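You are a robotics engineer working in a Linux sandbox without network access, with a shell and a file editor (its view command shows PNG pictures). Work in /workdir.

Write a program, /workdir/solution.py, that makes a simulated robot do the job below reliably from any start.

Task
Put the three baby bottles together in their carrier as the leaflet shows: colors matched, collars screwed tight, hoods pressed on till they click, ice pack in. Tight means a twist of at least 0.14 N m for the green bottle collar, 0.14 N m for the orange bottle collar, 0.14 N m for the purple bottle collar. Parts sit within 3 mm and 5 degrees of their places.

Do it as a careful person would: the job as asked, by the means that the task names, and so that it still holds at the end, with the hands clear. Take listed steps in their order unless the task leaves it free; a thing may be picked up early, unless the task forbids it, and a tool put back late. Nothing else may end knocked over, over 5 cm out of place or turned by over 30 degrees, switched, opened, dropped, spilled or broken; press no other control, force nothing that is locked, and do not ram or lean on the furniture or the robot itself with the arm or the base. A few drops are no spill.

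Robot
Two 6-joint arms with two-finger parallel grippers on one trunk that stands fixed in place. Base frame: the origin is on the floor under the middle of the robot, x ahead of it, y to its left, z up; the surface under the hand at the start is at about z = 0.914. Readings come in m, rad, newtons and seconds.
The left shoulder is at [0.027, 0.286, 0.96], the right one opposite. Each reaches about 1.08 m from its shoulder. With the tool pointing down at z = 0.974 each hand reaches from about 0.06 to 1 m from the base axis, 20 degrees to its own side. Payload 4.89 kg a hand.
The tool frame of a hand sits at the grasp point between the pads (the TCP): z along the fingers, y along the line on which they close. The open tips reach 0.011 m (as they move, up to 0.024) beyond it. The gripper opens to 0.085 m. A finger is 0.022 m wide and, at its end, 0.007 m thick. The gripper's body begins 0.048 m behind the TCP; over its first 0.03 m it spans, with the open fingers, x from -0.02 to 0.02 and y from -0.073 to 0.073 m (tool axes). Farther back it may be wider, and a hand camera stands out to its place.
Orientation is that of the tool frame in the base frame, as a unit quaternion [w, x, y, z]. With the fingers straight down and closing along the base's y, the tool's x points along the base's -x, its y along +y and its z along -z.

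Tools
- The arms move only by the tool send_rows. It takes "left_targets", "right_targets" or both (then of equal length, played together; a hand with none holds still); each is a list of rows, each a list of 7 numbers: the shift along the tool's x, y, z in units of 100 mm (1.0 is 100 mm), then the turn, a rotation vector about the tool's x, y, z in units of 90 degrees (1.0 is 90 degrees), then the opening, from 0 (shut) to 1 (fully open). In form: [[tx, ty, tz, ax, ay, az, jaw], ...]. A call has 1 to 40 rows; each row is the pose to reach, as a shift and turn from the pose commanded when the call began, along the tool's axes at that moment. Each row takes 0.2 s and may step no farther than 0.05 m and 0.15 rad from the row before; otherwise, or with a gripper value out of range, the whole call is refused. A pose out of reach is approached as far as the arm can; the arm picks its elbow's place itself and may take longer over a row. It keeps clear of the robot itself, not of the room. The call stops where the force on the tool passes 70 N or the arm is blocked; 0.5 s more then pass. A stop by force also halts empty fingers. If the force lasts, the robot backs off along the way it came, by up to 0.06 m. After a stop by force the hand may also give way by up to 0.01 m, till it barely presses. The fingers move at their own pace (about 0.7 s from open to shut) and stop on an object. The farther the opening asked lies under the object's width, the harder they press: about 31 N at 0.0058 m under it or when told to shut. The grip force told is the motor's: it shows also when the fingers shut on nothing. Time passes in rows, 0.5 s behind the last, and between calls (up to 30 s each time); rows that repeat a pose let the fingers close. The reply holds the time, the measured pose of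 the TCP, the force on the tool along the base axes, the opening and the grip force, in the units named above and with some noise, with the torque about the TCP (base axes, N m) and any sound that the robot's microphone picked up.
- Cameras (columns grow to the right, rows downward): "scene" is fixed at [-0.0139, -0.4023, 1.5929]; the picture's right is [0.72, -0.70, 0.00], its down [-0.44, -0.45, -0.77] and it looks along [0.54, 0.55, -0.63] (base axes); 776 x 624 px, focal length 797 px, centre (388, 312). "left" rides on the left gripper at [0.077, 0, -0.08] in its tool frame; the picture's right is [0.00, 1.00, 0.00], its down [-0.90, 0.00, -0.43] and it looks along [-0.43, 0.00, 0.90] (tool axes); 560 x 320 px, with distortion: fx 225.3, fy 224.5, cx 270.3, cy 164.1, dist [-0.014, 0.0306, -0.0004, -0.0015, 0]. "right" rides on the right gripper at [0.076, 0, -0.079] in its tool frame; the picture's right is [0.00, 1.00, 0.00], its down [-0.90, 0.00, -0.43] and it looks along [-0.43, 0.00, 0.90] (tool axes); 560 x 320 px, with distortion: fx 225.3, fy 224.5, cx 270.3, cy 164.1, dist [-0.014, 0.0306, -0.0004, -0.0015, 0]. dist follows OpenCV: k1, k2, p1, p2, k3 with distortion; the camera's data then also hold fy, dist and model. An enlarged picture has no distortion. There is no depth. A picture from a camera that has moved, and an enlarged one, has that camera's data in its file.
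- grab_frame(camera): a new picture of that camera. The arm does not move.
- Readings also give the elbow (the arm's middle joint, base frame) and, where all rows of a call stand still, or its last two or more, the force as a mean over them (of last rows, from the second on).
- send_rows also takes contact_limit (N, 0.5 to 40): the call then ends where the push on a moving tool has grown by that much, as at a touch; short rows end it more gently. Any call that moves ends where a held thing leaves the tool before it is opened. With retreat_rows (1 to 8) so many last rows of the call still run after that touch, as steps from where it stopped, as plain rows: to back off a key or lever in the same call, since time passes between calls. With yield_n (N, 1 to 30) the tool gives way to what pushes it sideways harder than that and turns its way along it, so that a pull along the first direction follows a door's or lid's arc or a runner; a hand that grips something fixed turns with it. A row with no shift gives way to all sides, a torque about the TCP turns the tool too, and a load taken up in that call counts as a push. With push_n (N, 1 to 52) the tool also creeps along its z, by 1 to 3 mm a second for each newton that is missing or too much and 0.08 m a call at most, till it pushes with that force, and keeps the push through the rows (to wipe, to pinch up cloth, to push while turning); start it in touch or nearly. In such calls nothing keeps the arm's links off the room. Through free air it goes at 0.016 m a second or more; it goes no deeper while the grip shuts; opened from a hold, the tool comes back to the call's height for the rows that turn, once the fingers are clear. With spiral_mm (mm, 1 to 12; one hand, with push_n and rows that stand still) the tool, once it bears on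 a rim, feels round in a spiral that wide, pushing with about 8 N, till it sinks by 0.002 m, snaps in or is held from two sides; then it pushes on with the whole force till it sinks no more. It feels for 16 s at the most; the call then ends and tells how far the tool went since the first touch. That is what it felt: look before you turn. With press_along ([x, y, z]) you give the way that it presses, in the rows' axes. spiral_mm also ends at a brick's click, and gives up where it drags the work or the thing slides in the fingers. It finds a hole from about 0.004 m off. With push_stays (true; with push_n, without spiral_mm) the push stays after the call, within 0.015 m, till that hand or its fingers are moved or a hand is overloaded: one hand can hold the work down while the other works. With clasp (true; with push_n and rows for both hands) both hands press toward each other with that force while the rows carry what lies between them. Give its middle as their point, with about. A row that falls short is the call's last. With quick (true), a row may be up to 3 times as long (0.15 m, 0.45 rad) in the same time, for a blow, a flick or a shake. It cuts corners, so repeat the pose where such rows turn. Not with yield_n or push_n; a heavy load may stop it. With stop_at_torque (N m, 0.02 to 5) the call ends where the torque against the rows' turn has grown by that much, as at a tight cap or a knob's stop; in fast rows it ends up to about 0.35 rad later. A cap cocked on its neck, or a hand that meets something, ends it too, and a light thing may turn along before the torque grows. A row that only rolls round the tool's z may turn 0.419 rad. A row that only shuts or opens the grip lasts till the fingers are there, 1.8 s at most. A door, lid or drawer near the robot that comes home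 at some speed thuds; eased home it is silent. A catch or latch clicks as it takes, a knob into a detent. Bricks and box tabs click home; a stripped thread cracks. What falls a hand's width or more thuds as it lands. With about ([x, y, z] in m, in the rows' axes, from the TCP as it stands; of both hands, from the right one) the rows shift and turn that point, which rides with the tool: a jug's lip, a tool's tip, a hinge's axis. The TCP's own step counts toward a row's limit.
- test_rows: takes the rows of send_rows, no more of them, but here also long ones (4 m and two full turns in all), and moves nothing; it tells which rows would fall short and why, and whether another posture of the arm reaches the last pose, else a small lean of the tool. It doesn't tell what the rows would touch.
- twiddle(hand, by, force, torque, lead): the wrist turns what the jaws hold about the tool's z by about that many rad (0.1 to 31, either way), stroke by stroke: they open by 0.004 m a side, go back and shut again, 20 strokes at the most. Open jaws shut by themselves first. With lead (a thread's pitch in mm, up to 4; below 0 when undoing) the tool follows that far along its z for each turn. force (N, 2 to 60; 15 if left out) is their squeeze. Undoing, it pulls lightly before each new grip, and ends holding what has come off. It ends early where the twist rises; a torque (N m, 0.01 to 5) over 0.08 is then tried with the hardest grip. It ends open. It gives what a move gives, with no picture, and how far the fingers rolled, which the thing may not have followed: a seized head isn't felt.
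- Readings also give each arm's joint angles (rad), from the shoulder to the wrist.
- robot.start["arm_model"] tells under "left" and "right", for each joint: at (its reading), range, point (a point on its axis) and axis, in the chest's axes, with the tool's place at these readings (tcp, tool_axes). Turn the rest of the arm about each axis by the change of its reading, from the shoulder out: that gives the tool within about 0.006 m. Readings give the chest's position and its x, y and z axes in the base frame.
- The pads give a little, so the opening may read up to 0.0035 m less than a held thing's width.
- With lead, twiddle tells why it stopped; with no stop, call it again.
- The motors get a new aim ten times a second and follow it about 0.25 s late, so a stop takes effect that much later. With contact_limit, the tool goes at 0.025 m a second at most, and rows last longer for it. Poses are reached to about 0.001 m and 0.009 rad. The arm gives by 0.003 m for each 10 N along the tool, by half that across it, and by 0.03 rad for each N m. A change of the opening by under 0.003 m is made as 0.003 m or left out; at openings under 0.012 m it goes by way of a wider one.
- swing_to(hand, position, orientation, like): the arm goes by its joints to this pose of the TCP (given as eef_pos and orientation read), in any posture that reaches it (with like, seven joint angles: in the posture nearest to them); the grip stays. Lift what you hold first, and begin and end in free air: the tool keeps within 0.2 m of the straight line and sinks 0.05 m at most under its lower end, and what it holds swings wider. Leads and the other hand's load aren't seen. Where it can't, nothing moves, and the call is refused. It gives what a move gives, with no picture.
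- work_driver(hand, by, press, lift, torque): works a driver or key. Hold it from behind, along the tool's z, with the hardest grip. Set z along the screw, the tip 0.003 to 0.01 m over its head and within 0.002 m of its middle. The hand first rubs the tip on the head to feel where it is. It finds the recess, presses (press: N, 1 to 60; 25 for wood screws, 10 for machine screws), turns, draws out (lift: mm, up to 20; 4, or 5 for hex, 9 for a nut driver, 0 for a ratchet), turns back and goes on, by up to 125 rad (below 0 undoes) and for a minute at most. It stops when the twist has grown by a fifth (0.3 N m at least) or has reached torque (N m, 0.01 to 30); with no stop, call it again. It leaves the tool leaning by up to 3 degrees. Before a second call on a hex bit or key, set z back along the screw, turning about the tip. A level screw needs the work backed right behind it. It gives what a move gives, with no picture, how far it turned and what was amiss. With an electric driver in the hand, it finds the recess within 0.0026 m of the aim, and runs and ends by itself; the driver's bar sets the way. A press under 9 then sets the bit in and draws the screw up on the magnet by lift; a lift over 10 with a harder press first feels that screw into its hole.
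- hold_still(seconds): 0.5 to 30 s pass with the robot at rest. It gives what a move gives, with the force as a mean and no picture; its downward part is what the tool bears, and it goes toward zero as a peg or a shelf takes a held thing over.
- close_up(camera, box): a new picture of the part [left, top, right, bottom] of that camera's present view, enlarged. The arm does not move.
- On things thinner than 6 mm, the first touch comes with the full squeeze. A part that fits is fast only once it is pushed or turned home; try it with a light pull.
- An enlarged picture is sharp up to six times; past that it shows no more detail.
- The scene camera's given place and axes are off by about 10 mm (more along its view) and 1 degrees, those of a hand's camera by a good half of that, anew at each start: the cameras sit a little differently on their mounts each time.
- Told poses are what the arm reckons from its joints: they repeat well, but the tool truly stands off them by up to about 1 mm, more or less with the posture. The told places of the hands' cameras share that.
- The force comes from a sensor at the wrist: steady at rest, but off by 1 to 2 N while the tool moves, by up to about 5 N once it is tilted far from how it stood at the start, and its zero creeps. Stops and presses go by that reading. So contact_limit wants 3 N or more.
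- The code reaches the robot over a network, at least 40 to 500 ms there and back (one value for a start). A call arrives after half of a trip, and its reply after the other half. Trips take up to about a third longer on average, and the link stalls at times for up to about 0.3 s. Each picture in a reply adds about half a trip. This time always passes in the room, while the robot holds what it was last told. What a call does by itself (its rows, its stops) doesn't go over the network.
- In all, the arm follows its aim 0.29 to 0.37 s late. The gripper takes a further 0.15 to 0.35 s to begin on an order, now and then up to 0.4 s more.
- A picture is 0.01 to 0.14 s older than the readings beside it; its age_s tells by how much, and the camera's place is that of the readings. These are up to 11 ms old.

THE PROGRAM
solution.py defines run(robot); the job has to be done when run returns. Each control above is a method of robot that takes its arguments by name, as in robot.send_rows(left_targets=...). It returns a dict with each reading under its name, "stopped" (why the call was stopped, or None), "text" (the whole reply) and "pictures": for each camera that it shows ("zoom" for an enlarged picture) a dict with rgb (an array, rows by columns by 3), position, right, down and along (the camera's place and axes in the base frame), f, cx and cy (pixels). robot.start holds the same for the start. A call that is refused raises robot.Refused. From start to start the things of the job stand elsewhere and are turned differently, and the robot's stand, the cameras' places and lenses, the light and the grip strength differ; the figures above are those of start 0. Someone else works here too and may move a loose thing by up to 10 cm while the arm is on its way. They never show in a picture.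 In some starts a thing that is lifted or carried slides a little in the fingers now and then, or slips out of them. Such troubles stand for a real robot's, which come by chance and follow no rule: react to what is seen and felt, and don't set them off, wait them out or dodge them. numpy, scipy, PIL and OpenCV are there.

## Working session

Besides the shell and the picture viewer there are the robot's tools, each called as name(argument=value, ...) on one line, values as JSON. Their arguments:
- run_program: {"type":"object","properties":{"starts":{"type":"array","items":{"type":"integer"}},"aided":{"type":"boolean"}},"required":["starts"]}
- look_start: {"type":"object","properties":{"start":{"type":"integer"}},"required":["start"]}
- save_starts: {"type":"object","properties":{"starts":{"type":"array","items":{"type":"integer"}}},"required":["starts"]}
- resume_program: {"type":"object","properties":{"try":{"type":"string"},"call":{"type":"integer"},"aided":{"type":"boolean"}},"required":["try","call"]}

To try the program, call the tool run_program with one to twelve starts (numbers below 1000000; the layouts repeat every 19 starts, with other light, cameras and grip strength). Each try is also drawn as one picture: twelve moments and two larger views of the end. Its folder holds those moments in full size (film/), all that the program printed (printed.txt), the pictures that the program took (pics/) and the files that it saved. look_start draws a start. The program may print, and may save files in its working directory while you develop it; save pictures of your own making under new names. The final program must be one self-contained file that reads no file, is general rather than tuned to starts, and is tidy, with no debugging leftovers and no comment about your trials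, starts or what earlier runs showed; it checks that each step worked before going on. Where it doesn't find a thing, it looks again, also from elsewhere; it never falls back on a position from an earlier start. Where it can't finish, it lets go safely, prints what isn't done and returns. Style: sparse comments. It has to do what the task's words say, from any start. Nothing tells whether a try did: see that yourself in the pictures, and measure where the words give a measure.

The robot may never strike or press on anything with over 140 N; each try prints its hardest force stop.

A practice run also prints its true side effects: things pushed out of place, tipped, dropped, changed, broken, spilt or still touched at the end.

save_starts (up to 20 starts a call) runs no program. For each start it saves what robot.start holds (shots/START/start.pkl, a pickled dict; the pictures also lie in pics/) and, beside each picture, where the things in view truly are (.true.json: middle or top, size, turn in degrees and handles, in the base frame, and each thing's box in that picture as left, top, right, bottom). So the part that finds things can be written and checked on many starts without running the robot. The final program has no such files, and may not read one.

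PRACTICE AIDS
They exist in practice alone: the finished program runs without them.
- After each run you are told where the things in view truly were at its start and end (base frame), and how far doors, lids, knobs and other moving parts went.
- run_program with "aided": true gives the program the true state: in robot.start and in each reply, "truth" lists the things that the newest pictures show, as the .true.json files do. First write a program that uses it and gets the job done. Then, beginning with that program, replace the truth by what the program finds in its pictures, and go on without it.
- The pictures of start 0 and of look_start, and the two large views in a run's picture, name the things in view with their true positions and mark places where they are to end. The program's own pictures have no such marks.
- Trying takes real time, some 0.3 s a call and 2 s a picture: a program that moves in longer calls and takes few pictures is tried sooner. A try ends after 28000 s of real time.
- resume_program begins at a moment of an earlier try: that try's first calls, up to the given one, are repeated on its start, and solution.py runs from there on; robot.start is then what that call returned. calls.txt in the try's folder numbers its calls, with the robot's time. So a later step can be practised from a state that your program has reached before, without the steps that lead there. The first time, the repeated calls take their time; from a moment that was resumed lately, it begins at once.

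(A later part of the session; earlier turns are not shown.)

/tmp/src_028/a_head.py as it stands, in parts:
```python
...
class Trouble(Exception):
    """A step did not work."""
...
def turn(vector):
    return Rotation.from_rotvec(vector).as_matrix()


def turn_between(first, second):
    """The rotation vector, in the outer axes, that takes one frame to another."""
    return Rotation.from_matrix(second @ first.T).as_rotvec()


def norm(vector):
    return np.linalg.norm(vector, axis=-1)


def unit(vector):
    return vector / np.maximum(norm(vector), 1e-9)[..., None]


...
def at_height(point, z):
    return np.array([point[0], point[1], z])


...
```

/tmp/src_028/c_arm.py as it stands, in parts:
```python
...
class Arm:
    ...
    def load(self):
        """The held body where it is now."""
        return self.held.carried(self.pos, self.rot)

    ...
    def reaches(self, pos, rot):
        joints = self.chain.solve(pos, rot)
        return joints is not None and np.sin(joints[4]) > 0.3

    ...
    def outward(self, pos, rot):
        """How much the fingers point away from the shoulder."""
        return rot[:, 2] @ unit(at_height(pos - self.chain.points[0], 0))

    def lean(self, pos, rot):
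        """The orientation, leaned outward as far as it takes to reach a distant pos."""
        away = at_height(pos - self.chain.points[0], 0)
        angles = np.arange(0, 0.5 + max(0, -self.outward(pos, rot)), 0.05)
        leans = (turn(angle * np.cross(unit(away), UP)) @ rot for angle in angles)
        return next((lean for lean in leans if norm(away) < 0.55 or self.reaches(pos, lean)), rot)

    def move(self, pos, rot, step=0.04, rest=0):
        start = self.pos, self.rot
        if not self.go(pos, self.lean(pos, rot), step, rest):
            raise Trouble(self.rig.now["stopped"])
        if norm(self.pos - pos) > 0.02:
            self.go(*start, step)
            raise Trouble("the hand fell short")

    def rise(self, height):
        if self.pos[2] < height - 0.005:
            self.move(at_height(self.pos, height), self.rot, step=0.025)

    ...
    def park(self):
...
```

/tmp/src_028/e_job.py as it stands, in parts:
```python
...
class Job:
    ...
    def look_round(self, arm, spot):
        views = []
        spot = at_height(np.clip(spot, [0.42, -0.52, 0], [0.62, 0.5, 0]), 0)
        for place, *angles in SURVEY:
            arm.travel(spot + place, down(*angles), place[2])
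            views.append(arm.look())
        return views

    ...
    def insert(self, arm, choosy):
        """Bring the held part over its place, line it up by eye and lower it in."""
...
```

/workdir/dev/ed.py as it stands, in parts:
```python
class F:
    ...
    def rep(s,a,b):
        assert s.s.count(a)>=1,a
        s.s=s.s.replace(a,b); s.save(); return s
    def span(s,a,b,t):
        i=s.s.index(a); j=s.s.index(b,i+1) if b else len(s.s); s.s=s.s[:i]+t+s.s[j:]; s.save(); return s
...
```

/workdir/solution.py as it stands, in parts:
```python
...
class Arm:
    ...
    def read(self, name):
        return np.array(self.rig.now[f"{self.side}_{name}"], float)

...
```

```bash
cd /workdir; grep -n -A22 '#745' runs/028_start74/trace.txt | cut -c1-420 | head -40; sed -n 744,765p runs/028_start74/calls.txt | cut -c1-200; cat dev/wrap.py
```

```text
170:1235.7 #745 set_down [ 613.6   52.9 1009.4] lean 63
171-1240.3 #747    ! send_rows rows<go<move None ['right hand out of reach, approached as far as the arm can: row 6 (row 6: joint 3 at its end (1 is at the shoulder); short by 0.002 m and 0.14 rad)']
172-1241.3 #749    ! send_rows rows<go<move None ['right hand out of reach, approached as far as the arm can: row 1 (row 1: joint 3 at its end (1 is at the shoulder); short by 0.003 m and 0.105 rad)']
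173-1243.2 #751    ! send_rows rows<go<move None ['right hand out of reach, approached as far as the arm can: row 1 (row 1: joint 3 at its end (1 is at the shoulder); short by 0.002 m and 0.052 rad)']
174-1244.2 #753    ! send_rows rows<go<move None ['right hand out of reach, approached as far as the arm can: row 1 (row 1: joint 3 at its end (1 is at the shoulder); short by 0.003 m and 0.07 rad)']
175-1246.1 #755    ! send_rows rows<go<move None ['right hand out of reach, approached as far as the arm can: row 1 (row 1: joint 3 at its end (1 is at the shoulder); short by 0.002 m and 0.07 rad)']
176-1247.1 #757    ! send_rows rows<go<move None ['right hand out of reach, approached as far as the arm can: row 1 (row 1: joint 3 at its end (1 is at the shoulder); short by 0.003 m and 0.07 rad)']
177-1257.2 #762 follow purple hood shift 0.7 0.87 
178-1265.0 #767 follow purple hood shift 0.2 0.74 
179-1267.8 #768 take purple hood right gap 0.0425 19.4 yaw -0.00 lean 0
180-1277.4 #774 measure_hold [0.  0.8 2.7] pitch 0.0 0.49 
181-1279.5 #776 measure_hold [0.1 0.7 2.7] pitch -0.0 0.46 
182-1280.8 #778 measure_hold [0.  0.9 2.7] pitch -0.0 0.43 
183-1286.4 #781 lower short -0.8 yaw -0.01 F [-1.  -1.2  0.5]
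184-1290.3 #785 confirm purple hood 
185-1299.7 #790    ! send_rows rows<press None ['heard: snap']
186-1300.6 #791 press purple hood
187-1317.7 #803 identify orange hood True [615.7  52.8 937.2] tilt 0 score 0.91 err [ 0.7 -0.2  0.1] true tilt 0
188-1327.1 #807 follow orange hood shift 0.5 0.89 err [ 0.2 -0.1  0.1] true tilt 0
189-1334.8 #812 follow orange hood shift 0.1 0.68 err [ 0.2 -0.   0.1] true tilt 0
190-1337.5 #813 take orange hood right gap 0.0416 18.9 yaw -0.00 lean 0
191-1341.9 #819 measure_hold [0.4 0.5 1.9] pitch 0.0 0.46 err [-0.   0.4  0.6] true tilt 0
192-1344.9 #822 measure_hold [0.8 1.2 1.9] pitch 0.0 0.51 err [0.3 1.5 0.1] true tilt 0
744 1233.8 s send_rows
745 1235.7 s send_rows
746 1238.4 s send_rows
747 1240.3 s send_rows
748 1240.3 s grab_frame
749 1241.3 s send_rows
750 1242.3 s send_rows
751 1243.2 s send_rows
752 1243.2 s grab_frame
753 1244.2 s send_rows
754 1245.2 s send_rows
755 1246.1 s send_rows
756 1246.2 s grab_frame
757 1247.1 s send_rows
758 1248.0 s send_rows
759 1248.1 s test_rows
760 1250.7 s send_rows
761 1257.2 s send_rows
762 1257.3 s grab_frame
763 1258.5 s send_rows
764 1259.6 s send_rows
765 1260.7 s send_rows

import pickle, time, traceback, inspect
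np.set_printoptions(precision=1, suppress=True, linewidth=200)
LOG, OUT, CALLS = [], [], [0]
def say(rig, *a): OUT.append(f"{rig.now['t']:6.1f} #{CALLS[0]} " + ' '.join(str(x) for x in a))
def where(): return '<'.join([f.function for f in inspect.stack(0)[2:9] if f.function not in ('w', 'look', 'run', 'stage', 'assemble', '<genexpr>', '_run')][:3])
_call = Rig.call
def call(self, name, **k):
    CALLS[0] += 1
    r = _call(self, name, **k)
    if 'left_eef_pos' in r and name != 'test_rows':
        ex = [l for l in r['text'].split('\n') if l and not l.startswith(('left_', 'right_', 'chest', 't:', 'left j', 'right j', 'stopped', 'hardest', 'stops so'))]
        if ex or (r['stopped'] and 'changed by as much' not in r['stopped'] and 'stop_at_torque' not in k): say(self, '   !', name, where(), r['stopped'], ex)
    elif name == 'test_rows':
        if 'short' in r['text']: say(self, 'test', r['text'][:150].replace('\n', ' '))
    else:
        JOB.truth = r.get('truth', [])
        arm = getattr(JOB, k['camera'])
        LOG.append(dict(tag=where(), n=CALLS[0], cam=k['camera'], pic=r['pictures'][k['camera']], now={a: b for a, b in self.now.items() if a not in ('pictures', 'truth')}, truth=JOB.truth, cal=arm.camera,
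                        held=arm.held and (str(arm.part), arm.held.pos, arm.held.rot)))
    return r
Rig.call = call
def err(part, body):
    key = {'bottle': part.well + ' travel', 'vent': 'vent', 'nipple': 'nipple', 'ice pack': 'ice', 'carrier': 'carrier'}.get(part.kind, part.well + ' bottle ' + part.kind)
    c = [t for t in JOB.truth if key in t['name']]
    if not c: return ''
    t = min(c, key=lambda t: norm(body.middle - t['centre']))
    return f"err {(body.middle - t['centre']) * 1e3} true tilt {t['tilt']}"
def after(cls, name, text):
    f = getattr(cls, name)
    def w(self, *a, **k):
        try: r = f(self, *a, **k)
        except Trouble as e:
            say(JOB.rig, '   TROUBLE in', name, e); raise
        t = text(self, r, *a, **k)
        if t: say(JOB.rig, name, t)
        return r
    setattr(cls, name, w)
def pose(b): return f"{b.middle * 1e3} tilt {np.degrees(b.tilt):.0f} score {b.score:.2f}"
after(World, 'identify', lambda s, r, p, v, tipped=False: (tipped or not r) and f"{p} {r} {r and pose(p.body)} {r and err(p, p.body)}")
after(Job, 'survey', lambda s, r: ' '.join(f"{p.kind[0]}{p.body.score:.2f}" for p in [s.world.carrier] + s.world.parts if not p.lost))
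after(Job, 'follow', lambda s, r, p, v: f"{p} shift {r if r is None else round(r * 1e3, 1)} {p.body.score:.2f} {err(p, p.body)}")
after(Job, 'take', lambda s, a, p: f"{p} {a.side} gap {a.gap} {a.read('grasp_force')} yaw {yaw_of(a.rot):.2f} lean {np.degrees(np.arccos(min(1, -a.rot[2, 2]))):.0f}")
after(Job, 'measure_hold', lambda s, r, a, v, wary: f"{a.held.middle * 1e3} pitch {np.degrees(np.arctan2(a.held.rot[0, 2], -a.held.rot[2, 2])):.1f} {a.hold_score:.2f} {err(a.part, a.load)}")
after(Job, 'follow_carrier', lambda s, r, a, v: (not r or s.world.carrier.body.score < .5) and f"{r} {s.world.carrier.body.score:.2f} {err(s.world.carrier, s.world.carrier.body)}")
after(Job, 'lower', lambda s, r, a, p, R, limit=5: f"short {r * 1e3:.1f} yaw {wrap(yaw_of(a.rot) - yaw_of(s.facing())):.2f} F {a.read('ft_force')}")
after(Job, 'confirm', lambda s, r, a, p: f"{p} {err(p, s.world.seat(p))}")
after(Job, 'set_down', lambda s, r, a: f"{a.pos * 1e3} lean {np.degrees(np.arccos(min(1, -a.rot[2, 2]))):.0f}")
after(Job, 'run_down', lambda s, r, p: f"{p}")
after(Job, 'hold_bottle', lambda s, r, w: f"{w} F {s.left.read('ft_force')}")
after(Job, 'press', lambda s, r, p: f"{p}")
after(Job, 'tighten', lambda s, r, p: f"{p} {TQ}" + str(TQ.clear() or ''))
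TQ = []
after(Arm, 'roll', lambda s, r, a, *b, **k: 'push_n' in k and f"stroke {s.pos[2]} {s.read('wrist_torque')[2]} j {s.joints[5]:.2f} {(r['stopped'] or '')[:60]}")
after(Arm, 'go', lambda s, r, *a, **k: 'rot' in k and not a and TQ.append(float(s.read('wrist_torque')[2])))
_within = Body.within
def within(self, pos, rot):
    for a in (JOB.left, JOB.right): a.hold_score = self.score
    return _within(self, pos, rot)
Body.within = within
_init = Job.__init__
def init(self, robot):
    global JOB
    JOB = self; self.truth = []; _init(self, robot)
    for c in ('left', 'right', 'scene'):
        if c in robot.start['pictures']: LOG.append(dict(tag='start', n=0, cam=c, pic=robot.start['pictures'][c], now={k: v for k, v in robot.start.items() if k not in ('pictures', 'truth')}, truth=robot.start.get('truth', [])))
Job.__init__ = init
_run = run
def run(robot):
    t = time.time(); c = time.process_time()
    try: _run(robot)
    except Exception: print(traceback.format_exc()); OUT.append(traceback.format_exc())
    pickle.dump(LOG, open('log.pkl', 'wb')); open('trace.txt', 'w').write('\n'.join(OUT) + '\n')
    print('real', round(time.time() - t), 'cpu', round(time.process_time() - c), 'sim', JOB.rig.now['t'], 'calls', CALLS[0])
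```

```bash
cd /workdir; cat > /tmp/e.py <<'EOF'
import sys; sys.path.insert(0,'dev')
from ed import F
F('c_').rep('''    def rise(self, height):
        if self.pos[2] < height - 0.005:
            self.move(at_height(self.pos, height), self.rot, step=0.025)
''','''    def rise(self, height):
        """Go straight up; far out, a hand that points back at the shoulder rights itself bit by bit."""
        top, gain = at_height(self.pos, height), height - self.pos[2]
        if gain > 0.005:
            strained = self.outward(top, self.rot) < -0.3 and not self.reaches(top, self.rot)
            for pos in np.linspace(self.pos, top, 2 + strained * int(gain / 0.025))[1:]:
                self.move(pos, self.rot, step=0.025)
''')
EOF
cat dev/ed.py; python /tmp/e.py; grep -n -A8 'def rise' src/c_arm.py
python - <<'EOF'
import pickle
L=pickle.load(open('runs/028_start74/log.pkl','rb'))
for e in L:
    if 745<e['n']<758: print(e['n'],e['tag'],[e['now']['right_'+k] for k in ('eef_pos','orientation','joint angles')])
EOF
```

```text
class F:
    def __init__(s,name): s.p=name if '/' in name else __import__('glob').glob(f'/workdir/src/{name}*.py')[0]; s.s=open(s.p).read()
    def rep(s,a,b):
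        assert s.s.count(a)>=1,a
        s.s=s.s.replace(a,b); s.save(); return s
    def span(s,a,b,t):
        i=s.s.index(a); j=s.s.index(b,i+1) if b else len(s.s); s.s=s.s[:i]+t+s.s[j:]; s.save(); return s
    def save(s): open(s.p,'w').write(s.s)
198:    def rise(self, height):
199-        """Go straight up; far out, a hand that points back at the shoulder rights itself bit by bit."""
200-        top, gain = at_height(self.pos, height), height - self.pos[2]
201-        if gain > 0.005:
202-            strained = self.outward(top, self.rot) < -0.3 and not self.reaches(top, self.rot)
203-            for pos in np.linspace(self.pos, top, 2 + strained * int(gain / 0.025))[1:]:
204-                self.move(pos, self.rot, step=0.025)
205-
206-    def route(self, pos, rot):
748 look_round<seek<install [[0.611, 0.0554, 1.2388], [-0.264, 0.25, 0.919, 0.155], [0.344, 0.86, 0.0, 0.093, 0.661, 1.012, 0.791]]
752 look_round<seek<install [[0.6096, 0.0559, 1.2386], [-0.239, 0.228, 0.933, 0.143], [0.36, 0.888, 0.0, 0.021, 0.651, 1.063, 0.771]]
756 look_round<seek<install [[0.6079, 0.0557, 1.2375], [-0.219, 0.212, 0.943, 0.133], [0.374, 0.857, 0.0, 0.077, 0.702, 1.105, 0.759]]
```

```bash
cd /workdir; cp /tmp/src_028/c_arm.py src/c_arm.py; cat > /tmp/e.py <<'EOF'
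import sys; sys.path.insert(0,'dev')
from ed import F
F('c_').span('    def move(self, pos','    def rise(','''    def move(self, pos, rot, step=0.04, rest=0):
        start, rot = (self.pos, self.rot), self.lean(pos, rot)
        for _ in range(6):  # a row that grazes the end of the arm's reach cuts its call short
            if not self.go(pos, rot, step, rest):
                raise Trouble(self.rig.now["stopped"])
            if norm(self.pos - pos) < 0.02 and norm(turn_between(self.rot, rot)) < 0.2:
                return
        if norm(self.pos - pos) > 0.02:
            self.go(*start, step)
            raise Trouble("the hand fell short")

''')
EOF
python /tmp/e.py
cat > dev/t_reach.py <<'EOF'

def run(robot):
    job = Job(robot); a = job.right
    job.left.park()
    _go = Arm.go
    def go(s, *x, **k):
        r = _go(s, *x, **k)
        print(np.round(s.pos, 3), np.round(s.joints, 2), 'short' in s.rig.now['text'])
        return r
    R = Rotation.from_quat([0.25, 0.919, 0.155, -0.264]).as_matrix()
    ax = unit(np.cross([0, 0, -1.0], R[:, 2]))
    R = turn(ax * np.radians(63 - 35.5)) @ R
    p = np.array([0.6136, 0.0529, 1.08])
    a.go(np.array([0.5, 0.0, 1.2]), R); a.go(np.array([0.6, 0.04, 1.12]), R); a.go(p, R)
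    Arm.go = go
    print('at', a.pos, a.joints)
    try:
        job.look_round(a, p)
    except Trouble as e: print('trouble', e)
EOF
./build.sh dev/t_reach.py
```

```text
(no output)
```

run_program(starts=[74], aided=true)

```text
start 74: the program ran to its end; ended at 27 s after 17 calls; force stops 0; side effects: none; picture: runs/029_start74/film.png
truly, at the start (base frame, m): bottle carrier middle [0.472, 0.175, 0.932], turned -78.0 degrees; green travel bottle middle [0.52, 0.366, 0.969], turned -71.0 degrees; vent tube middle [0.5, 0.498, 0.977], turned -89.0 degrees; bottle nipple middle [0.434, -0.01, 0.934], turned -73.0 degrees; orange travel bottle middle [0.642, 0.311, 0.969], turned -74.0 degrees; vent tube middle [0.555, 0.499, 0.977], turned -89.0 degrees; bottle nipple middle [0.539, -0.023, 0.934], turned -103.0 degrees; purple travel bottle middle [0.428, 0.358, 0.969], turned -90.0 degrees; vent tube middle [0.61, 0.501, 0.977], turned -89.0 degrees; bottle nipple middle [0.613, -0.004, 0.934], turned -89.0 degrees; ice pack middle [0.369, 0.496, 0.951], turned -97.0 degrees; green bottle collar middle [0.603, -0.084, 0.924], turned -101.0 degrees; green bottle hood middle [0.519, -0.157, 0.937], turned -97.0 degrees; orange bottle collar middle [0.439, -0.113, 0.924], turned -85.0 degrees; orange bottle hood middle [0.728, -0.088, 0.937], turned -117.0 degrees; purple bottle collar middle [0.512, -0.092, 0.924], turned -84.0 degrees
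truly, at the end (base frame, m): bottle carrier middle [0.472, 0.175, 0.932], turned -78.0 degrees; green travel bottle middle [0.52, 0.366, 0.969], turned -71.0 degrees; vent tube middle [0.5, 0.498, 0.977], turned -89.0 degrees; bottle nipple middle [0.434, -0.01, 0.934], turned -73.0 degrees; orange travel bottle middle [0.642, 0.311, 0.969], turned -74.0 degrees; vent tube middle [0.555, 0.499, 0.977], turned -89.0 degrees; bottle nipple middle [0.539, -0.023, 0.934], turned -103.0 degrees; purple travel bottle middle [0.428, 0.358, 0.969], turned -90.0 degrees; vent tube middle [0.61, 0.501, 0.977], turned -89.0 degrees; bottle nipple middle [0.613, -0.004, 0.934], turned -89.0 degrees; ice pack middle [0.369, 0.496, 0.951], turned -97.0 degrees; green bottle collar middle [0.603, -0.084, 0.924], turned -101.0 degrees; green bottle hood middle [0.519, -0.157, 0.937], turned -97.0 degrees; orange bottle collar middle [0.439, -0.113, 0.924], turned -85.0 degrees; orange bottle hood middle [0.728, -0.088, 0.937], turned -117.0 degrees; purple bottle collar middle [0.512, -0.092, 0.924], turned -84.0 degrees
at [0.614  0.0531 1.0802] [0.251 0.78  0.798 0.799 0.688 0.396]
[0.614 0.053 1.24 ] [0.24 0.84 0.27 0.41 0.64 0.32] False
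[0.613 0.053 1.239] [0.31 0.9  0.03 0.56 0.93 0.47] True
[0.613 0.052 1.24 ] [0.52 0.72 0.31 1.03 1.57 0.52] False
[0.634 0.083 1.2  ] [ 0.54  0.81  0.25  1.06  1.57 -0.85] False
[ 0.574 -0.038  1.18 ] [0.29 0.25 1.25 1.53 1.22 0.1 ] False
[ 0.574 -0.038  1.21 ] [0.3  0.26 1.16 1.45 1.22 0.1 ] False
[0.633 0.033 1.21 ] [0.48 0.65 0.52 1.17 1.58 1.88] False
[0.575 0.113 1.19 ] [0.65 0.78 0.33 1.03 1.64 0.86] False
```

```bash
cd /workdir; cat src/b1_view.py src/b2_fit.py
```

```text
# Hue angle, its tolerance and the range of saturation over which a colour takes hold.
HUES = {
    "green": (-140, 28, 0.12, 0.40),
    "orange": (-42, 26, 0.38, 0.62),
    "purple": (59, 36, 0.12, 0.40),
    "teal": (176, 24, 0.12, 0.36),
    "blue": (126, 42, 0.10, 0.28),
}
WORKTOP_CHROMA = np.array([0.14, -0.19])
WORK_AREA = np.array([[0.28, -0.72], [0.9, 0.63]])


def ramp(values, low, high):
    return np.clip((values - low) / (high - low), 0, 1)


def sample(image, pixels):
    """Interpolated values of an image at an array of (column, row) pairs."""
    flat = pixels.reshape(-1, 2).astype(np.float32)
    padded = np.resize(flat, (len(flat) // 1024 + 1, 1024, 2))
    values = cv2.remap(image, padded, None, cv2.INTER_LINEAR)
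    return values.reshape(-1, *image.shape[2:])[:len(flat)].reshape(pixels.shape[:-1] + image.shape[2:])


def grid(low, high, step, z):
    x, y = np.meshgrid(np.arange(low[0], high[0], step), np.arange(low[1], high[1], step))
    return np.stack([x, y, np.full_like(x, z)], -1)


def fingertip(gap):
    """How far the fingers reach beyond the TCP."""
    return np.sqrt(0.0575 ** 2 - (gap / 2 - 0.0057) ** 2) - 0.033


def finger_hulls(gap):
    """Convex pieces of the fingers, their links and the palm, in the tool frame."""
    tip, half = fingertip(gap), gap / 2
    pad = [(half, tip), (half + 0.0075, tip), (half, tip - 0.038), (half + 0.015, tip - 0.038)]
    outer = pad[2:] + [(half + 0.032, tip - 0.048), (0.068, -0.064), (0.068, -0.08), (0.03, -0.08)]
    inner = [(half + 0.002, tip - 0.044), (half + 0.014, tip - 0.044), (0.02, -0.075), (0.005, -0.07)]
    palm = [(0, -0.049), (0.03, -0.049), (0, -0.06), (0.03, -0.06)]
    return [np.array([(x, side * y, z) for y, z in hull for x in (width, -width)])
            for hull, width in ((pad, 0.0115), (outer, 0.014), (inner, 0.02), (palm, 0.029)) for side in (1, -1)]


class View:
    """An undistorted picture of a hand camera with its colour maps."""

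    def __init__(self, picture, tool_pos, tool_rot, gap):
        self.focal = np.array([picture["f"], picture.get("fy", picture["f"])])
        self.centre = np.array([picture["cx"], picture["cy"]]) - 0.5
        lens = np.array([[self.focal[0], 0, self.centre[0]], [0, self.focal[1], self.centre[1]], [0, 0, 1]])
        self.size = np.array(picture["rgb"].shape[1::-1])
        maps = cv2.initUndistortRectifyMap(lens, np.array(picture.get("dist", [0.0] * 5)), None, lens,
                                           tuple(int(n) for n in self.size), cv2.CV_32FC1)
        self.rgb = cv2.remap(picture["rgb"], *maps, cv2.INTER_CUBIC, borderMode=cv2.BORDER_REPLICATE)
        self.covered = np.all([(m > 1) & (m < n - 2) for m, n in zip(maps, self.size)], 0)
        self.told_origin = np.array(picture["position"], float)
        left, _, right = np.linalg.svd(np.array([picture["right"], picture["down"], picture["along"]], float))
        self.told_axes = left @ right
        self.fingers = [tool_pos + hull @ tool_rot.T for hull in finger_hulls(gap)]
        self.covers = []
        self.adjust(np.zeros(6), np.zeros(3))

    def adjust(self, mount, balance):
        self.origin = self.told_origin + mount[:3] @ self.told_axes
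        self.axes = turn(mount[3:]) @ self.told_axes
        self.balance = balance
        self.maps = {}
        return self

    def local(self, points):
        return (points - self.origin) @ self.axes.T

    def project(self, points):
        local = self.local(points)
        return local[..., :2] / np.maximum(local[..., 2:], 0.005) * self.focal + self.centre

    def ray(self, pixels):
        flat = (pixels - self.centre) / self.focal
        return np.concatenate([flat, np.ones_like(flat[..., :1])], -1) @ self.axes

    def hit(self, pixels, z):
        ray = self.ray(pixels)
        return self.origin + ray * (z - self.origin[2]) / np.minimum(ray[..., 2:], -1e-3)

    def map(self, name):
        """How much each pixel is of a colour, or "open": not hidden by the fingers."""
        if name not in self.maps:
            self.maps[name] = self.make_map(name).astype(np.float32)
        return self.maps[name]

    def make_map(self, name):
        if name == "open":
            mask = np.pad(self.covered[2:-2, 2:-2], 2).astype(np.uint8)
            for hull in self.fingers:
                cv2.fillConvexPoly(mask, cv2.convexHull(self.project(hull).astype(np.int32)), 0)
            return cv2.erode(mask, np.ones((3, 3)))
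        if name == "smooth":
            return cv2.GaussianBlur(self.rgb.astype(np.float32), (0, 0), 0.7)
        if name == "log":
            return np.log(self.map("smooth") + 8) - self.balance
        red, green, blue = cv2.split(self.map("log"))
        warm, cold = red - green + WORKTOP_CHROMA[0], blue - green + WORKTOP_CHROMA[1]
        strength = np.hypot(warm, cold)
        if name == "pale":
            return ramp(warm - cold, 0.27, 0.1) * ramp(strength, 0.3, 0.15) * ramp(green, -1.5, -1.2)
        if name == "worktop":
            return (warm - cold > 0.2) * (warm > 0.04) * (warm < 0.32) * (cold < -0.05) * (green > -1.0)
        hue, width, low, high = HUES[name]
        off = np.abs(wrap(np.degrees(np.arctan2(cold, warm)) - hue, 360))
        return ramp(strength, low, high) * ramp(off, width, 0.6 * width)

    def sees(self, points):
        return (self.local(points)[..., 2] > 0.02) & (sample(self.map("open"), self.project(points)) > 0.99)


def texture_matches(views, middle, z, reach):
    """Pairs of pixels that show the same speck of the worktop in two views."""
    plane = grid(middle[:2] - 0.25, middle[:2] + 0.25, 0.001, z)
    half, size = 16, len(plane)
    images, usable = [], []
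    for view in views:
        flat = sample(view.map("smooth").mean(2), view.project(plane))
        images.append(cv2.GaussianBlur(flat, (0, 0), 1.0) - cv2.GaussianBlur(flat, (0, 0), 5))
        usable.append(cv2.erode(view.sees(plane).astype(np.uint8), np.ones((2 * half + 5,) * 2)) > 0)
    span = half + reach
    matches = []
    for i, j in combinations(range(len(views)), 2):
        for row, col in product(range(span, size - span, 26), repeat=2):
            if not (usable[i][row, col] and usable[j][row, col]):
                continue
            patch = images[i][row - half:row + half + 1, col - half:col + half + 1]
            area = images[j][row - span:row + span + 1, col - span:col + span + 1]
            score = cv2.matchTemplate(area, patch, cv2.TM_CCOEFF_NORMED)
            _, best, _, (a, b) = cv2.minMaxLoc(score)
            if best > 0.7 and 0 < min(a, b) and max(a, b) < 2 * reach:
                peak = np.array([a + peak_offset(*score[b, a - 1:a + 2]), b + peak_offset(*score[b - 1:b + 2, a])])
                point, shift = plane[row, col], at_height(0.001 * (peak - reach), 0)
                matches.append((i, j, *views[i].project(point), *views[j].project(point + shift)))
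    return np.array(matches).reshape(-1, 6)


def peak_offset(before, peak, after):
    return (after - before) / np.maximum(2 * (2 * peak - before - after), 1e-9)


def calibrate(views, middle):
    """The camera's true seat on its mount and its colour cast, from views of the worktop."""
    def gaps(unknowns, matches):
        ends = np.zeros((2, len(matches), 3))
        for (number, view), end in product(enumerate(views), (0, 1)):
            rows = matches[:, end] == number
            view.adjust(unknowns[:6], np.zeros(3))
            ends[end, rows] = view.hit(matches[rows, 2 + 2 * end:4 + 2 * end], TABLE + unknowns[6])
        return np.r_[(ends[0] - ends[1])[:, :2].ravel(), 0.5 * unknowns[6]]

    unknowns = np.zeros(7)
    bounds = np.array([0.025] * 3 + [0.06] * 3 + [0.005])
    for reach, scale in ((22, 0.001), (5, 0.0004)):
        matches = texture_matches(views, middle, TABLE + unknowns[6], reach)
        if len(matches) < 40:
            raise Trouble("too little of the worktop was seen to calibrate the camera")
        unknowns = least_squares(gaps, unknowns, args=(matches,), loss="cauchy", f_scale=scale,
                                 x_scale=0.01, bounds=(-bounds, bounds)).x
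        gaps(unknowns, matches)
    plane = grid((0.33, -0.3), (0.7, 0.55), 0.01, TABLE)
    shades = np.concatenate([sample(view.map("log"), view.project(plane[view.sees(plane)])) for view in views])
    return unknowns[:6], np.median(shades - shades[:, 1:2], 0) + np.median(shades[:, 1])


def circle(radius, height):
    angles = np.linspace(0, 2 * np.pi, 28, endpoint=False)
    return np.array([(radius * np.cos(angle), radius * np.sin(angle), height) for angle in angles])


def lathe(colour, *profile):
    """A convex round piece from (radius, height) pairs in mm."""
    return colour, np.concatenate([circle(*pair) for pair in profile]) / 1000


def block(colour, x, y, z):
    return colour, np.array(list(product(x, y, z))) / 1000


def shape_of(kind, colour):
    if kind == "bottle":
        return [lathe("pale", (26, 0), (26, 64.2)), lathe(colour, (26.1, 64.2), (26.1, 80.3)),
                lathe("pale", (26, 80.3), (26, 83), (18, 97)), lathe("pale", (18, 97), (18, 110.5))]
    if kind == "vent":
        return [lathe(colour, (3.7, 0), (3.7, 64)), lathe(colour, (3.7, 64), (15, 86)),
                lathe(colour, (17.5, 86), (17.5, 88.3)), lathe(colour, (7.6, 88.3), (7, 99.3))]
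    if kind == "nipple":
        return [lathe(colour, (17.5, 0), (17.5, 3)), lathe(colour, (12.8, 3), (12.8, 15), (9.5, 22.6), (5.3, 28.5)),
                lathe(colour, (5.3, 28.5), (5.3, 38), (3.3, 40.6))]
    if kind == "collar":
        return [lathe(colour, (22.5, 0), (22.5, 15.5)), lathe(colour, (19.7, 15.5), (19.7, 20.5))]
    if kind == "hood":
        return [lathe(colour, (22.4, 0), (22, 24.4), (15.1, 41.7), (11.8, 46.3))]
    if kind == "ice pack":
        return [block(colour, (-53, 53), (-9.6, 9.6), (0, 75))]
    labels = [block(name, (x - 20, x + 20), (-56.2, -47), [36.5]) for name, x in zip(COLOURS, (-78, 0, 78))]
    wells, pocket = block("pale", (-122, 122), (-60, 18), (0, 36.4)), block("pale", (-60.5, 60.5), (18, 62), (0, 36.3))
    return labels + [wells, pocket]


class Polygon:
    """The outline of a convex piece in a view."""

    def __init__(self, view, points):
        pixels = view.project(points)
        order = cv2.convexHull(pixels.astype(np.float32), returnPoints=False)[:, 0]
        order = np.r_[order, order[0]]
        self.points, self.pixels = points[order], pixels[order]
        sides = np.diff(self.pixels, axis=0)
        self.along = np.r_[0, np.cumsum(norm(sides))]
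        self.normals = unit(sides[:, ::-1] * [1, -1])
        self.offsets = np.sum(self.normals * self.pixels[:-1], 1)

    def distance(self, pixels):
        return (pixels @ self.normals.T - self.offsets).max(-1)

    def samples(self):
        count = int(np.clip(self.along[-1] / 3, 8, 120))
        along = (np.arange(count) + 0.5) / count * self.along[-1]
        points = np.stack([np.interp(along, self.along, column) for column in self.points.T], 1)
        return points, self.normals[np.searchsorted(self.along, along) - 1]


@dataclass
class Body:
    """A shape of convex coloured pieces at a pose."""
    shape: list
    pos: np.ndarray
    rot: np.ndarray
    score: float = 0.0

    def at(self, point):
        return self.pos + point @ self.rot.T

    @property
    def middle(self):
        return self.at(UP * max(points[:, 2].max() for _, points in self.shape) / 2)

    @property
    def lowest(self):
        return np.concatenate(self.hulls())[:, 2].min()

    @property
    def tilt(self):
        return np.arccos(np.clip(self.rot[2, 2], -1, 1))

    def carried(self, pos, rot):
        """This body, given in a frame, with that frame at a pose."""
        return Body(self.shape, pos + rot @ self.pos, rot @ self.rot)

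    def within(self, pos, rot):
        return Body(self.shape, (self.pos - pos) @ rot, rot.T @ self.rot)

    def frame_for(self, body):
        """The pose of the frame that carries this body to where another is."""
        rot = body.rot @ self.rot.T
        return body.pos - rot @ self.pos, rot

    def hulls(self):
        return [self.at(points) for _, points in self.shape]

    def moved(self, twist, pivot):
        spin = turn(twist[3:])
        return Body(self.shape, pivot + spin @ (self.pos - pivot) + twist[:3], spin @ self.rot)

    def raised(self, height):
        return Body(self.shape, self.pos + height * UP, self.rot)

    def flipped(self):
        twin = self.moved(np.r_[0, 0, 0, np.pi * self.rot[:, 0]], self.middle)
        twin.score = self.score
        return twin

    def polygons(self, view):
        """Colours and outlines of the pieces from back to front."""
        eye = (view.origin - self.pos) @ self.rot[:, 2]
        pieces = sorted(self.shape, key=lambda piece: -abs(piece[1][:, 2].mean() - eye))
        return [(colour, Polygon(view, self.at(points))) for colour, points in pieces]

    def edges(self, view, covers=()):
        """For each colour, points on its visible border and their outward normals."""
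        local = view.local(np.concatenate(self.hulls()))
        if local[:, 2].min() < 0.02:
            return {}
        polygons = self.polygons(view)
        colours = np.array([""] + [colour for colour, _ in polygons])
        found = [polygon.samples() for _, polygon in polygons]
        owner = np.repeat(np.arange(len(found)), [len(points) for points, _ in found])
        points, normals = (np.concatenate(column) for column in zip(*found))
        pixels = view.project(points)
        keep = view.sees(points)
        beyond = np.zeros(len(points), int)
        for number, (_, polygon) in enumerate(polygons):
            keep &= (owner >= number) | (polygon.distance(pixels) > 0.7)
            beyond[(owner != number) & (polygon.distance(pixels + 1.5 * normals) < 0)] = number + 1
        for cover in [*covers, *view.covers]:
            keep &= Polygon(view, cover).distance(pixels) > 2
        inner, outer = colours[owner + 1], colours[beyond]
        flip = (inner == "pale") & (outer != "")
        keep &= inner != outer
        normals[flip] *= -1
        named, points, normals = np.where(flip, outer, inner)[keep], points[keep], normals[keep]
        return {colour: (points[named == colour], normals[named == colour]) for colour in np.unique(named)}


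def find_edges(view, colour, pixels, normals, reach):
    """Along each normal: how far away the colour's border lies, and how distinct it is."""
    steps = np.arange(-reach - 3, reach + 3.1, 0.5)
    lines = pixels[:, None] + normals[:, None] * steps[:, None]
    member = cv2.blur(sample(view.map(colour), lines), (3, 1))
    shade = sample(view.map("smooth"), lines)
    contrast = np.maximum(member[:, 2:-10] - member[:, 10:-2], 0) * sample(view.map("open"), lines[:, 6:-6])
    slope = norm(shade[:, 7:-5] - shade[:, 5:-7])
    best = np.argmax((contrast * np.sqrt(slope) * (1 - 0.4 * (steps[6:-6] / reach) ** 2))[:, 1:-1], 1) + 1
    rows = np.arange(len(pixels))
    fine = np.clip(peak_offset(*(slope[rows, best + i] for i in (-1, 0, 1))), -1, 1)
    return steps[6 + best] + 0.5 * fine, contrast[rows, best]


def fit(body, views, freedom, pivot=None, reaches=(10, 6, 4, 2.5, 2), covers=()):
    """Move a body, along the twists given as rows of freedom, till its borders lie on those seen."""
    pivot = body.pos if pivot is None else pivot
    total = np.zeros(len(freedom))
    moved = body
    for reach in reaches:
        parts = []
        for view in views:
            for colour, (points, normals) in moved.edges(view, covers).items():
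                offsets, contrast = find_edges(view, colour, view.project(points), normals, reach)
                local, scaled = view.local(points), normals * view.focal
                pull = np.c_[scaled, -np.sum(scaled * local[:, :2], 1) / local[:, 2]] / local[:, 2:] @ view.axes
                slopes = np.c_[pull, np.cross(points - pivot, pull)] @ freedom.T
                parts.append((slopes, offsets, contrast ** 2 * (0.4 if colour == "pale" else 1)))
        if not parts:
            break
        slopes, offsets, trust = (np.concatenate(column) for column in zip(*parts))
        step = np.zeros(len(freedom))
        for _ in range(4):
            weighted = slopes.T * trust / (1 + ((offsets - slopes @ step) / (0.3 * reach)) ** 2)
            step = np.linalg.solve(weighted @ slopes + np.eye(len(step)), weighted @ offsets - total)
        total += step
        moved = body.moved(total @ freedom, pivot)
    moved.score = rate(moved, views, covers)
    return moved


def support(body, view, covers=(), slack=1.5):
    """For each colour, rows of a pixel on a body's border and how well the view confirms it."""
    for colour, (points, normals) in body.edges(view, covers).items():
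        pixels = view.project(points)
        offsets, contrast = find_edges(view, colour, pixels, normals, 2 * slack)
        yield colour, np.c_[pixels, ramp(contrast, 0.15, 0.5) * np.exp(-(offsets / slack) ** 2)]


def rate(body, views, covers=(), slack=1.5):
    """The share of a body's visible borders that the views confirm; each colour counts alike."""
    shares = {}
    for view in views:
        for colour, rows in support(body, view, covers, slack):
            shares.setdefault(colour, []).extend(rows[:, 2])
    shares = [sum(share) / (len(share) + 5) for share in shares.values() if len(share) >= 8]
    return float(np.mean(shares)) if shares else 0.0


def advantage(body, rival, view):
    """How much better a view confirms a body than its rival, where their borders differ."""
    ours, theirs = (np.vstack([np.zeros((0, 3))] + [rows for _, rows in support(one, view)]) for one in (body, rival))
    apart = norm(ours[:, None, :2] - theirs[:, :2]) > 2.7
    ours, theirs = ours[apart.all(1), 2], theirs[apart.all(0), 2]
    return ours.sum() / (len(ours) + 3) - theirs.sum() / (len(theirs) + 3)


def loose(shift, tilt, spin=0.0):
    return np.diag([shift] * 3 + [tilt] * 2 + [spin])


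def sliding(shift, spin=0.0):
    """The freedom of a thing on the worktop."""
    return np.diag([shift, shift, 0, 0, 0, spin])[[0, 1, 5]]
```

```bash
cd /workdir; cat src/b3_search.py; ./build.sh; cat build.sh; awk 'length>120{print FILENAME": "FNR}' solution.py; python -m pyflakes solution.py 2>&1 | head; python - <<'EOF'
import ast,re,collections
s=open('solution.py').read(); t=ast.parse(s)
names=[n.name for n in ast.walk(t) if isinstance(n,(ast.FunctionDef,ast.ClassDef))]
for n in t.body:
    if isinstance(n,ast.Assign):
        names+=[x.id for x in ast.walk(n.targets[0]) if isinstance(x,ast.Name)]
    if isinstance(n,(ast.Import,ast.ImportFrom)): names+=[a.asname or a.name for a in n.names]
print([n for n in set(names) if len(re.findall(r'\b'+n+r'\b',s))<2])
print(re.findall(r'truth|open\(|pickle|print\(.*',s))
EOF
```

```text
def blobs(view, colour):
    """Middle and diagonal, in pixels, of each patch of a colour."""
    mask = (view.map(colour) * view.map("open") > 0.5).astype(np.uint8)
    stats = cv2.connectedComponentsWithStats(mask)[2][1:]
    return [(np.array([x + (w - 1) / 2, y + (h - 1) / 2]), np.hypot(w, h)) for x, y, w, h, area in stats if area >= 12]


def guesses(rests, colour, views):
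    """Bodies, in each way of resting, that would explain a patch of colour in some view."""
    for view in views:
        for (middle, size), rest in product(blobs(view, colour), rests):
            core = np.mean([rest.at(points.mean(0)) for name, points in rest.shape if name == colour], 0)
            aim = view.hit(middle, core[2])
            if np.any(aim[:2] < WORK_AREA[0]) or np.any(aim[:2] > WORK_AREA[1]):
                continue
            body = Body(rest.shape, rest.pos + aim - core, rest.rot)
            border = body.edges(view).get(colour)
            if border is None:
                continue
            pixels = view.project(border[0])
            if 0.6 < size / max(norm(np.ptp(pixels, axis=0)), 1) < 1.35:
                body.pos = body.pos + aim - view.hit((pixels.min(0) + pixels.max(0)) / 2, core[2])
                body.score = rate(body, [view], slack=3)
                yield body


def worktop_share(body, views):
    """How much bare worktop shows where a body's coloured pieces would hide it."""
    shares = []
    for view in views:
        for colour, (points, normals) in body.edges(view).items():
            if colour != "pale" or len({name for name, _ in body.shape}) == 1:
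                shares.append(sample(view.map("worktop"), view.project(points) - 1.5 * normals))
    return np.concatenate(shares).mean() if shares else 1.0


def contrast(view, first, second):
    """How much a view differs between pairs of points."""
    first, second = (sample(view.map("log"), view.project(points)) for points in (first, second))
    return np.abs(first - second).mean()


def lettering(pack, view):
    """How plainly the ice pack's name shows near its top."""
    face = np.sign((view.origin - pack.middle) @ pack.rot[:, 1])
    points = grid((-0.03, 0.048), (0.03, 0.06), 0.002, 0.0096 * face)[..., [0, 2, 1]]
    return contrast(view, pack.at(points), pack.at(points + [0.003, 0, 0]))


def hole(collar, view):
    """How plainly the rim of a collar's hole shows."""
    return contrast(view, *(collar.at(circle(radius, 0.0205)) for radius in (0.0108, 0.0132)))


def right_way_up(body, views, mark, handicap):
    """A body or its flipped twin, whichever shows a mark near its top more plainly."""
    views = [view for view in views if view.sees(np.concatenate(body.hulls())).mean() > 0.8]
    upper, lower = sorted((body, body.flipped()), key=lambda twin: twin.tilt)
    lead = sum(mark(upper, view) - mark(lower, view) - handicap for view in views)
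    return lower if lead < 0 else upper


def examine(guess, views, freedom):
    """A guess fitted to the views that show it, of which it takes two; glare may spoil some of them."""
    witnesses = [view for view in views if np.mean(view.sees(np.concatenate(guess.hulls()))) > 0.5]
    if len(witnesses) < 2:
        return Body(guess.shape, guess.pos, guess.rot)
    body = fit(guess, witnesses, freedom, guess.middle, reaches=(7, 4, 2.5))
    witnesses.sort(key=lambda view: worktop_share(body, [view]) - rate(body, [view]))
    best = witnesses[:max(2, round(0.65 * len(witnesses)))]
    body.score = rate(body, best) - worktop_share(body, best)
    return body


def search(rests, colour, views, freedom, tries):
    """The most promising guesses, fitted to the views."""
    tried = []
    for guess in sorted(guesses(rests, colour, views), key=lambda body: -body.score):
        if guess.score < 0.2 or len(tried) == tries:
            break
        if not any(norm(guess.pos - other.pos) < 0.008 and np.allclose(guess.rot, other.rot) for other in tried):
            tried.append(guess)
    return [examine(guess, views, freedom(guess)) for guess in tried]


def resting(shape, rotations, floor=TABLE):
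    """A shape standing on a floor in each of the rotations."""
    bodies = [Body(shape, np.zeros(3), rot) for rot in rotations]
    for body in bodies:
        body.pos = (floor - body.lowest) * UP
    return bodies


def headings(count, span=2 * np.pi):
    return [turn(UP * span * i / count) for i in range(count)]


#!/bin/sh
cd /workdir; cat src/*.py "$@" > solution.py; python -c "import solution" && rm -rf __pycache__
python3.13: No module named pyflakes
['__str__', '__post_init__', 'run']
['print(f"{part}: {trouble}")', 'print(f"{collar}: {trouble}")', 'print(f"Stopped: {trouble!r}")', 'print(f"Not done: {part} ({job.undone.get(part, \'not reached\')})")']
```

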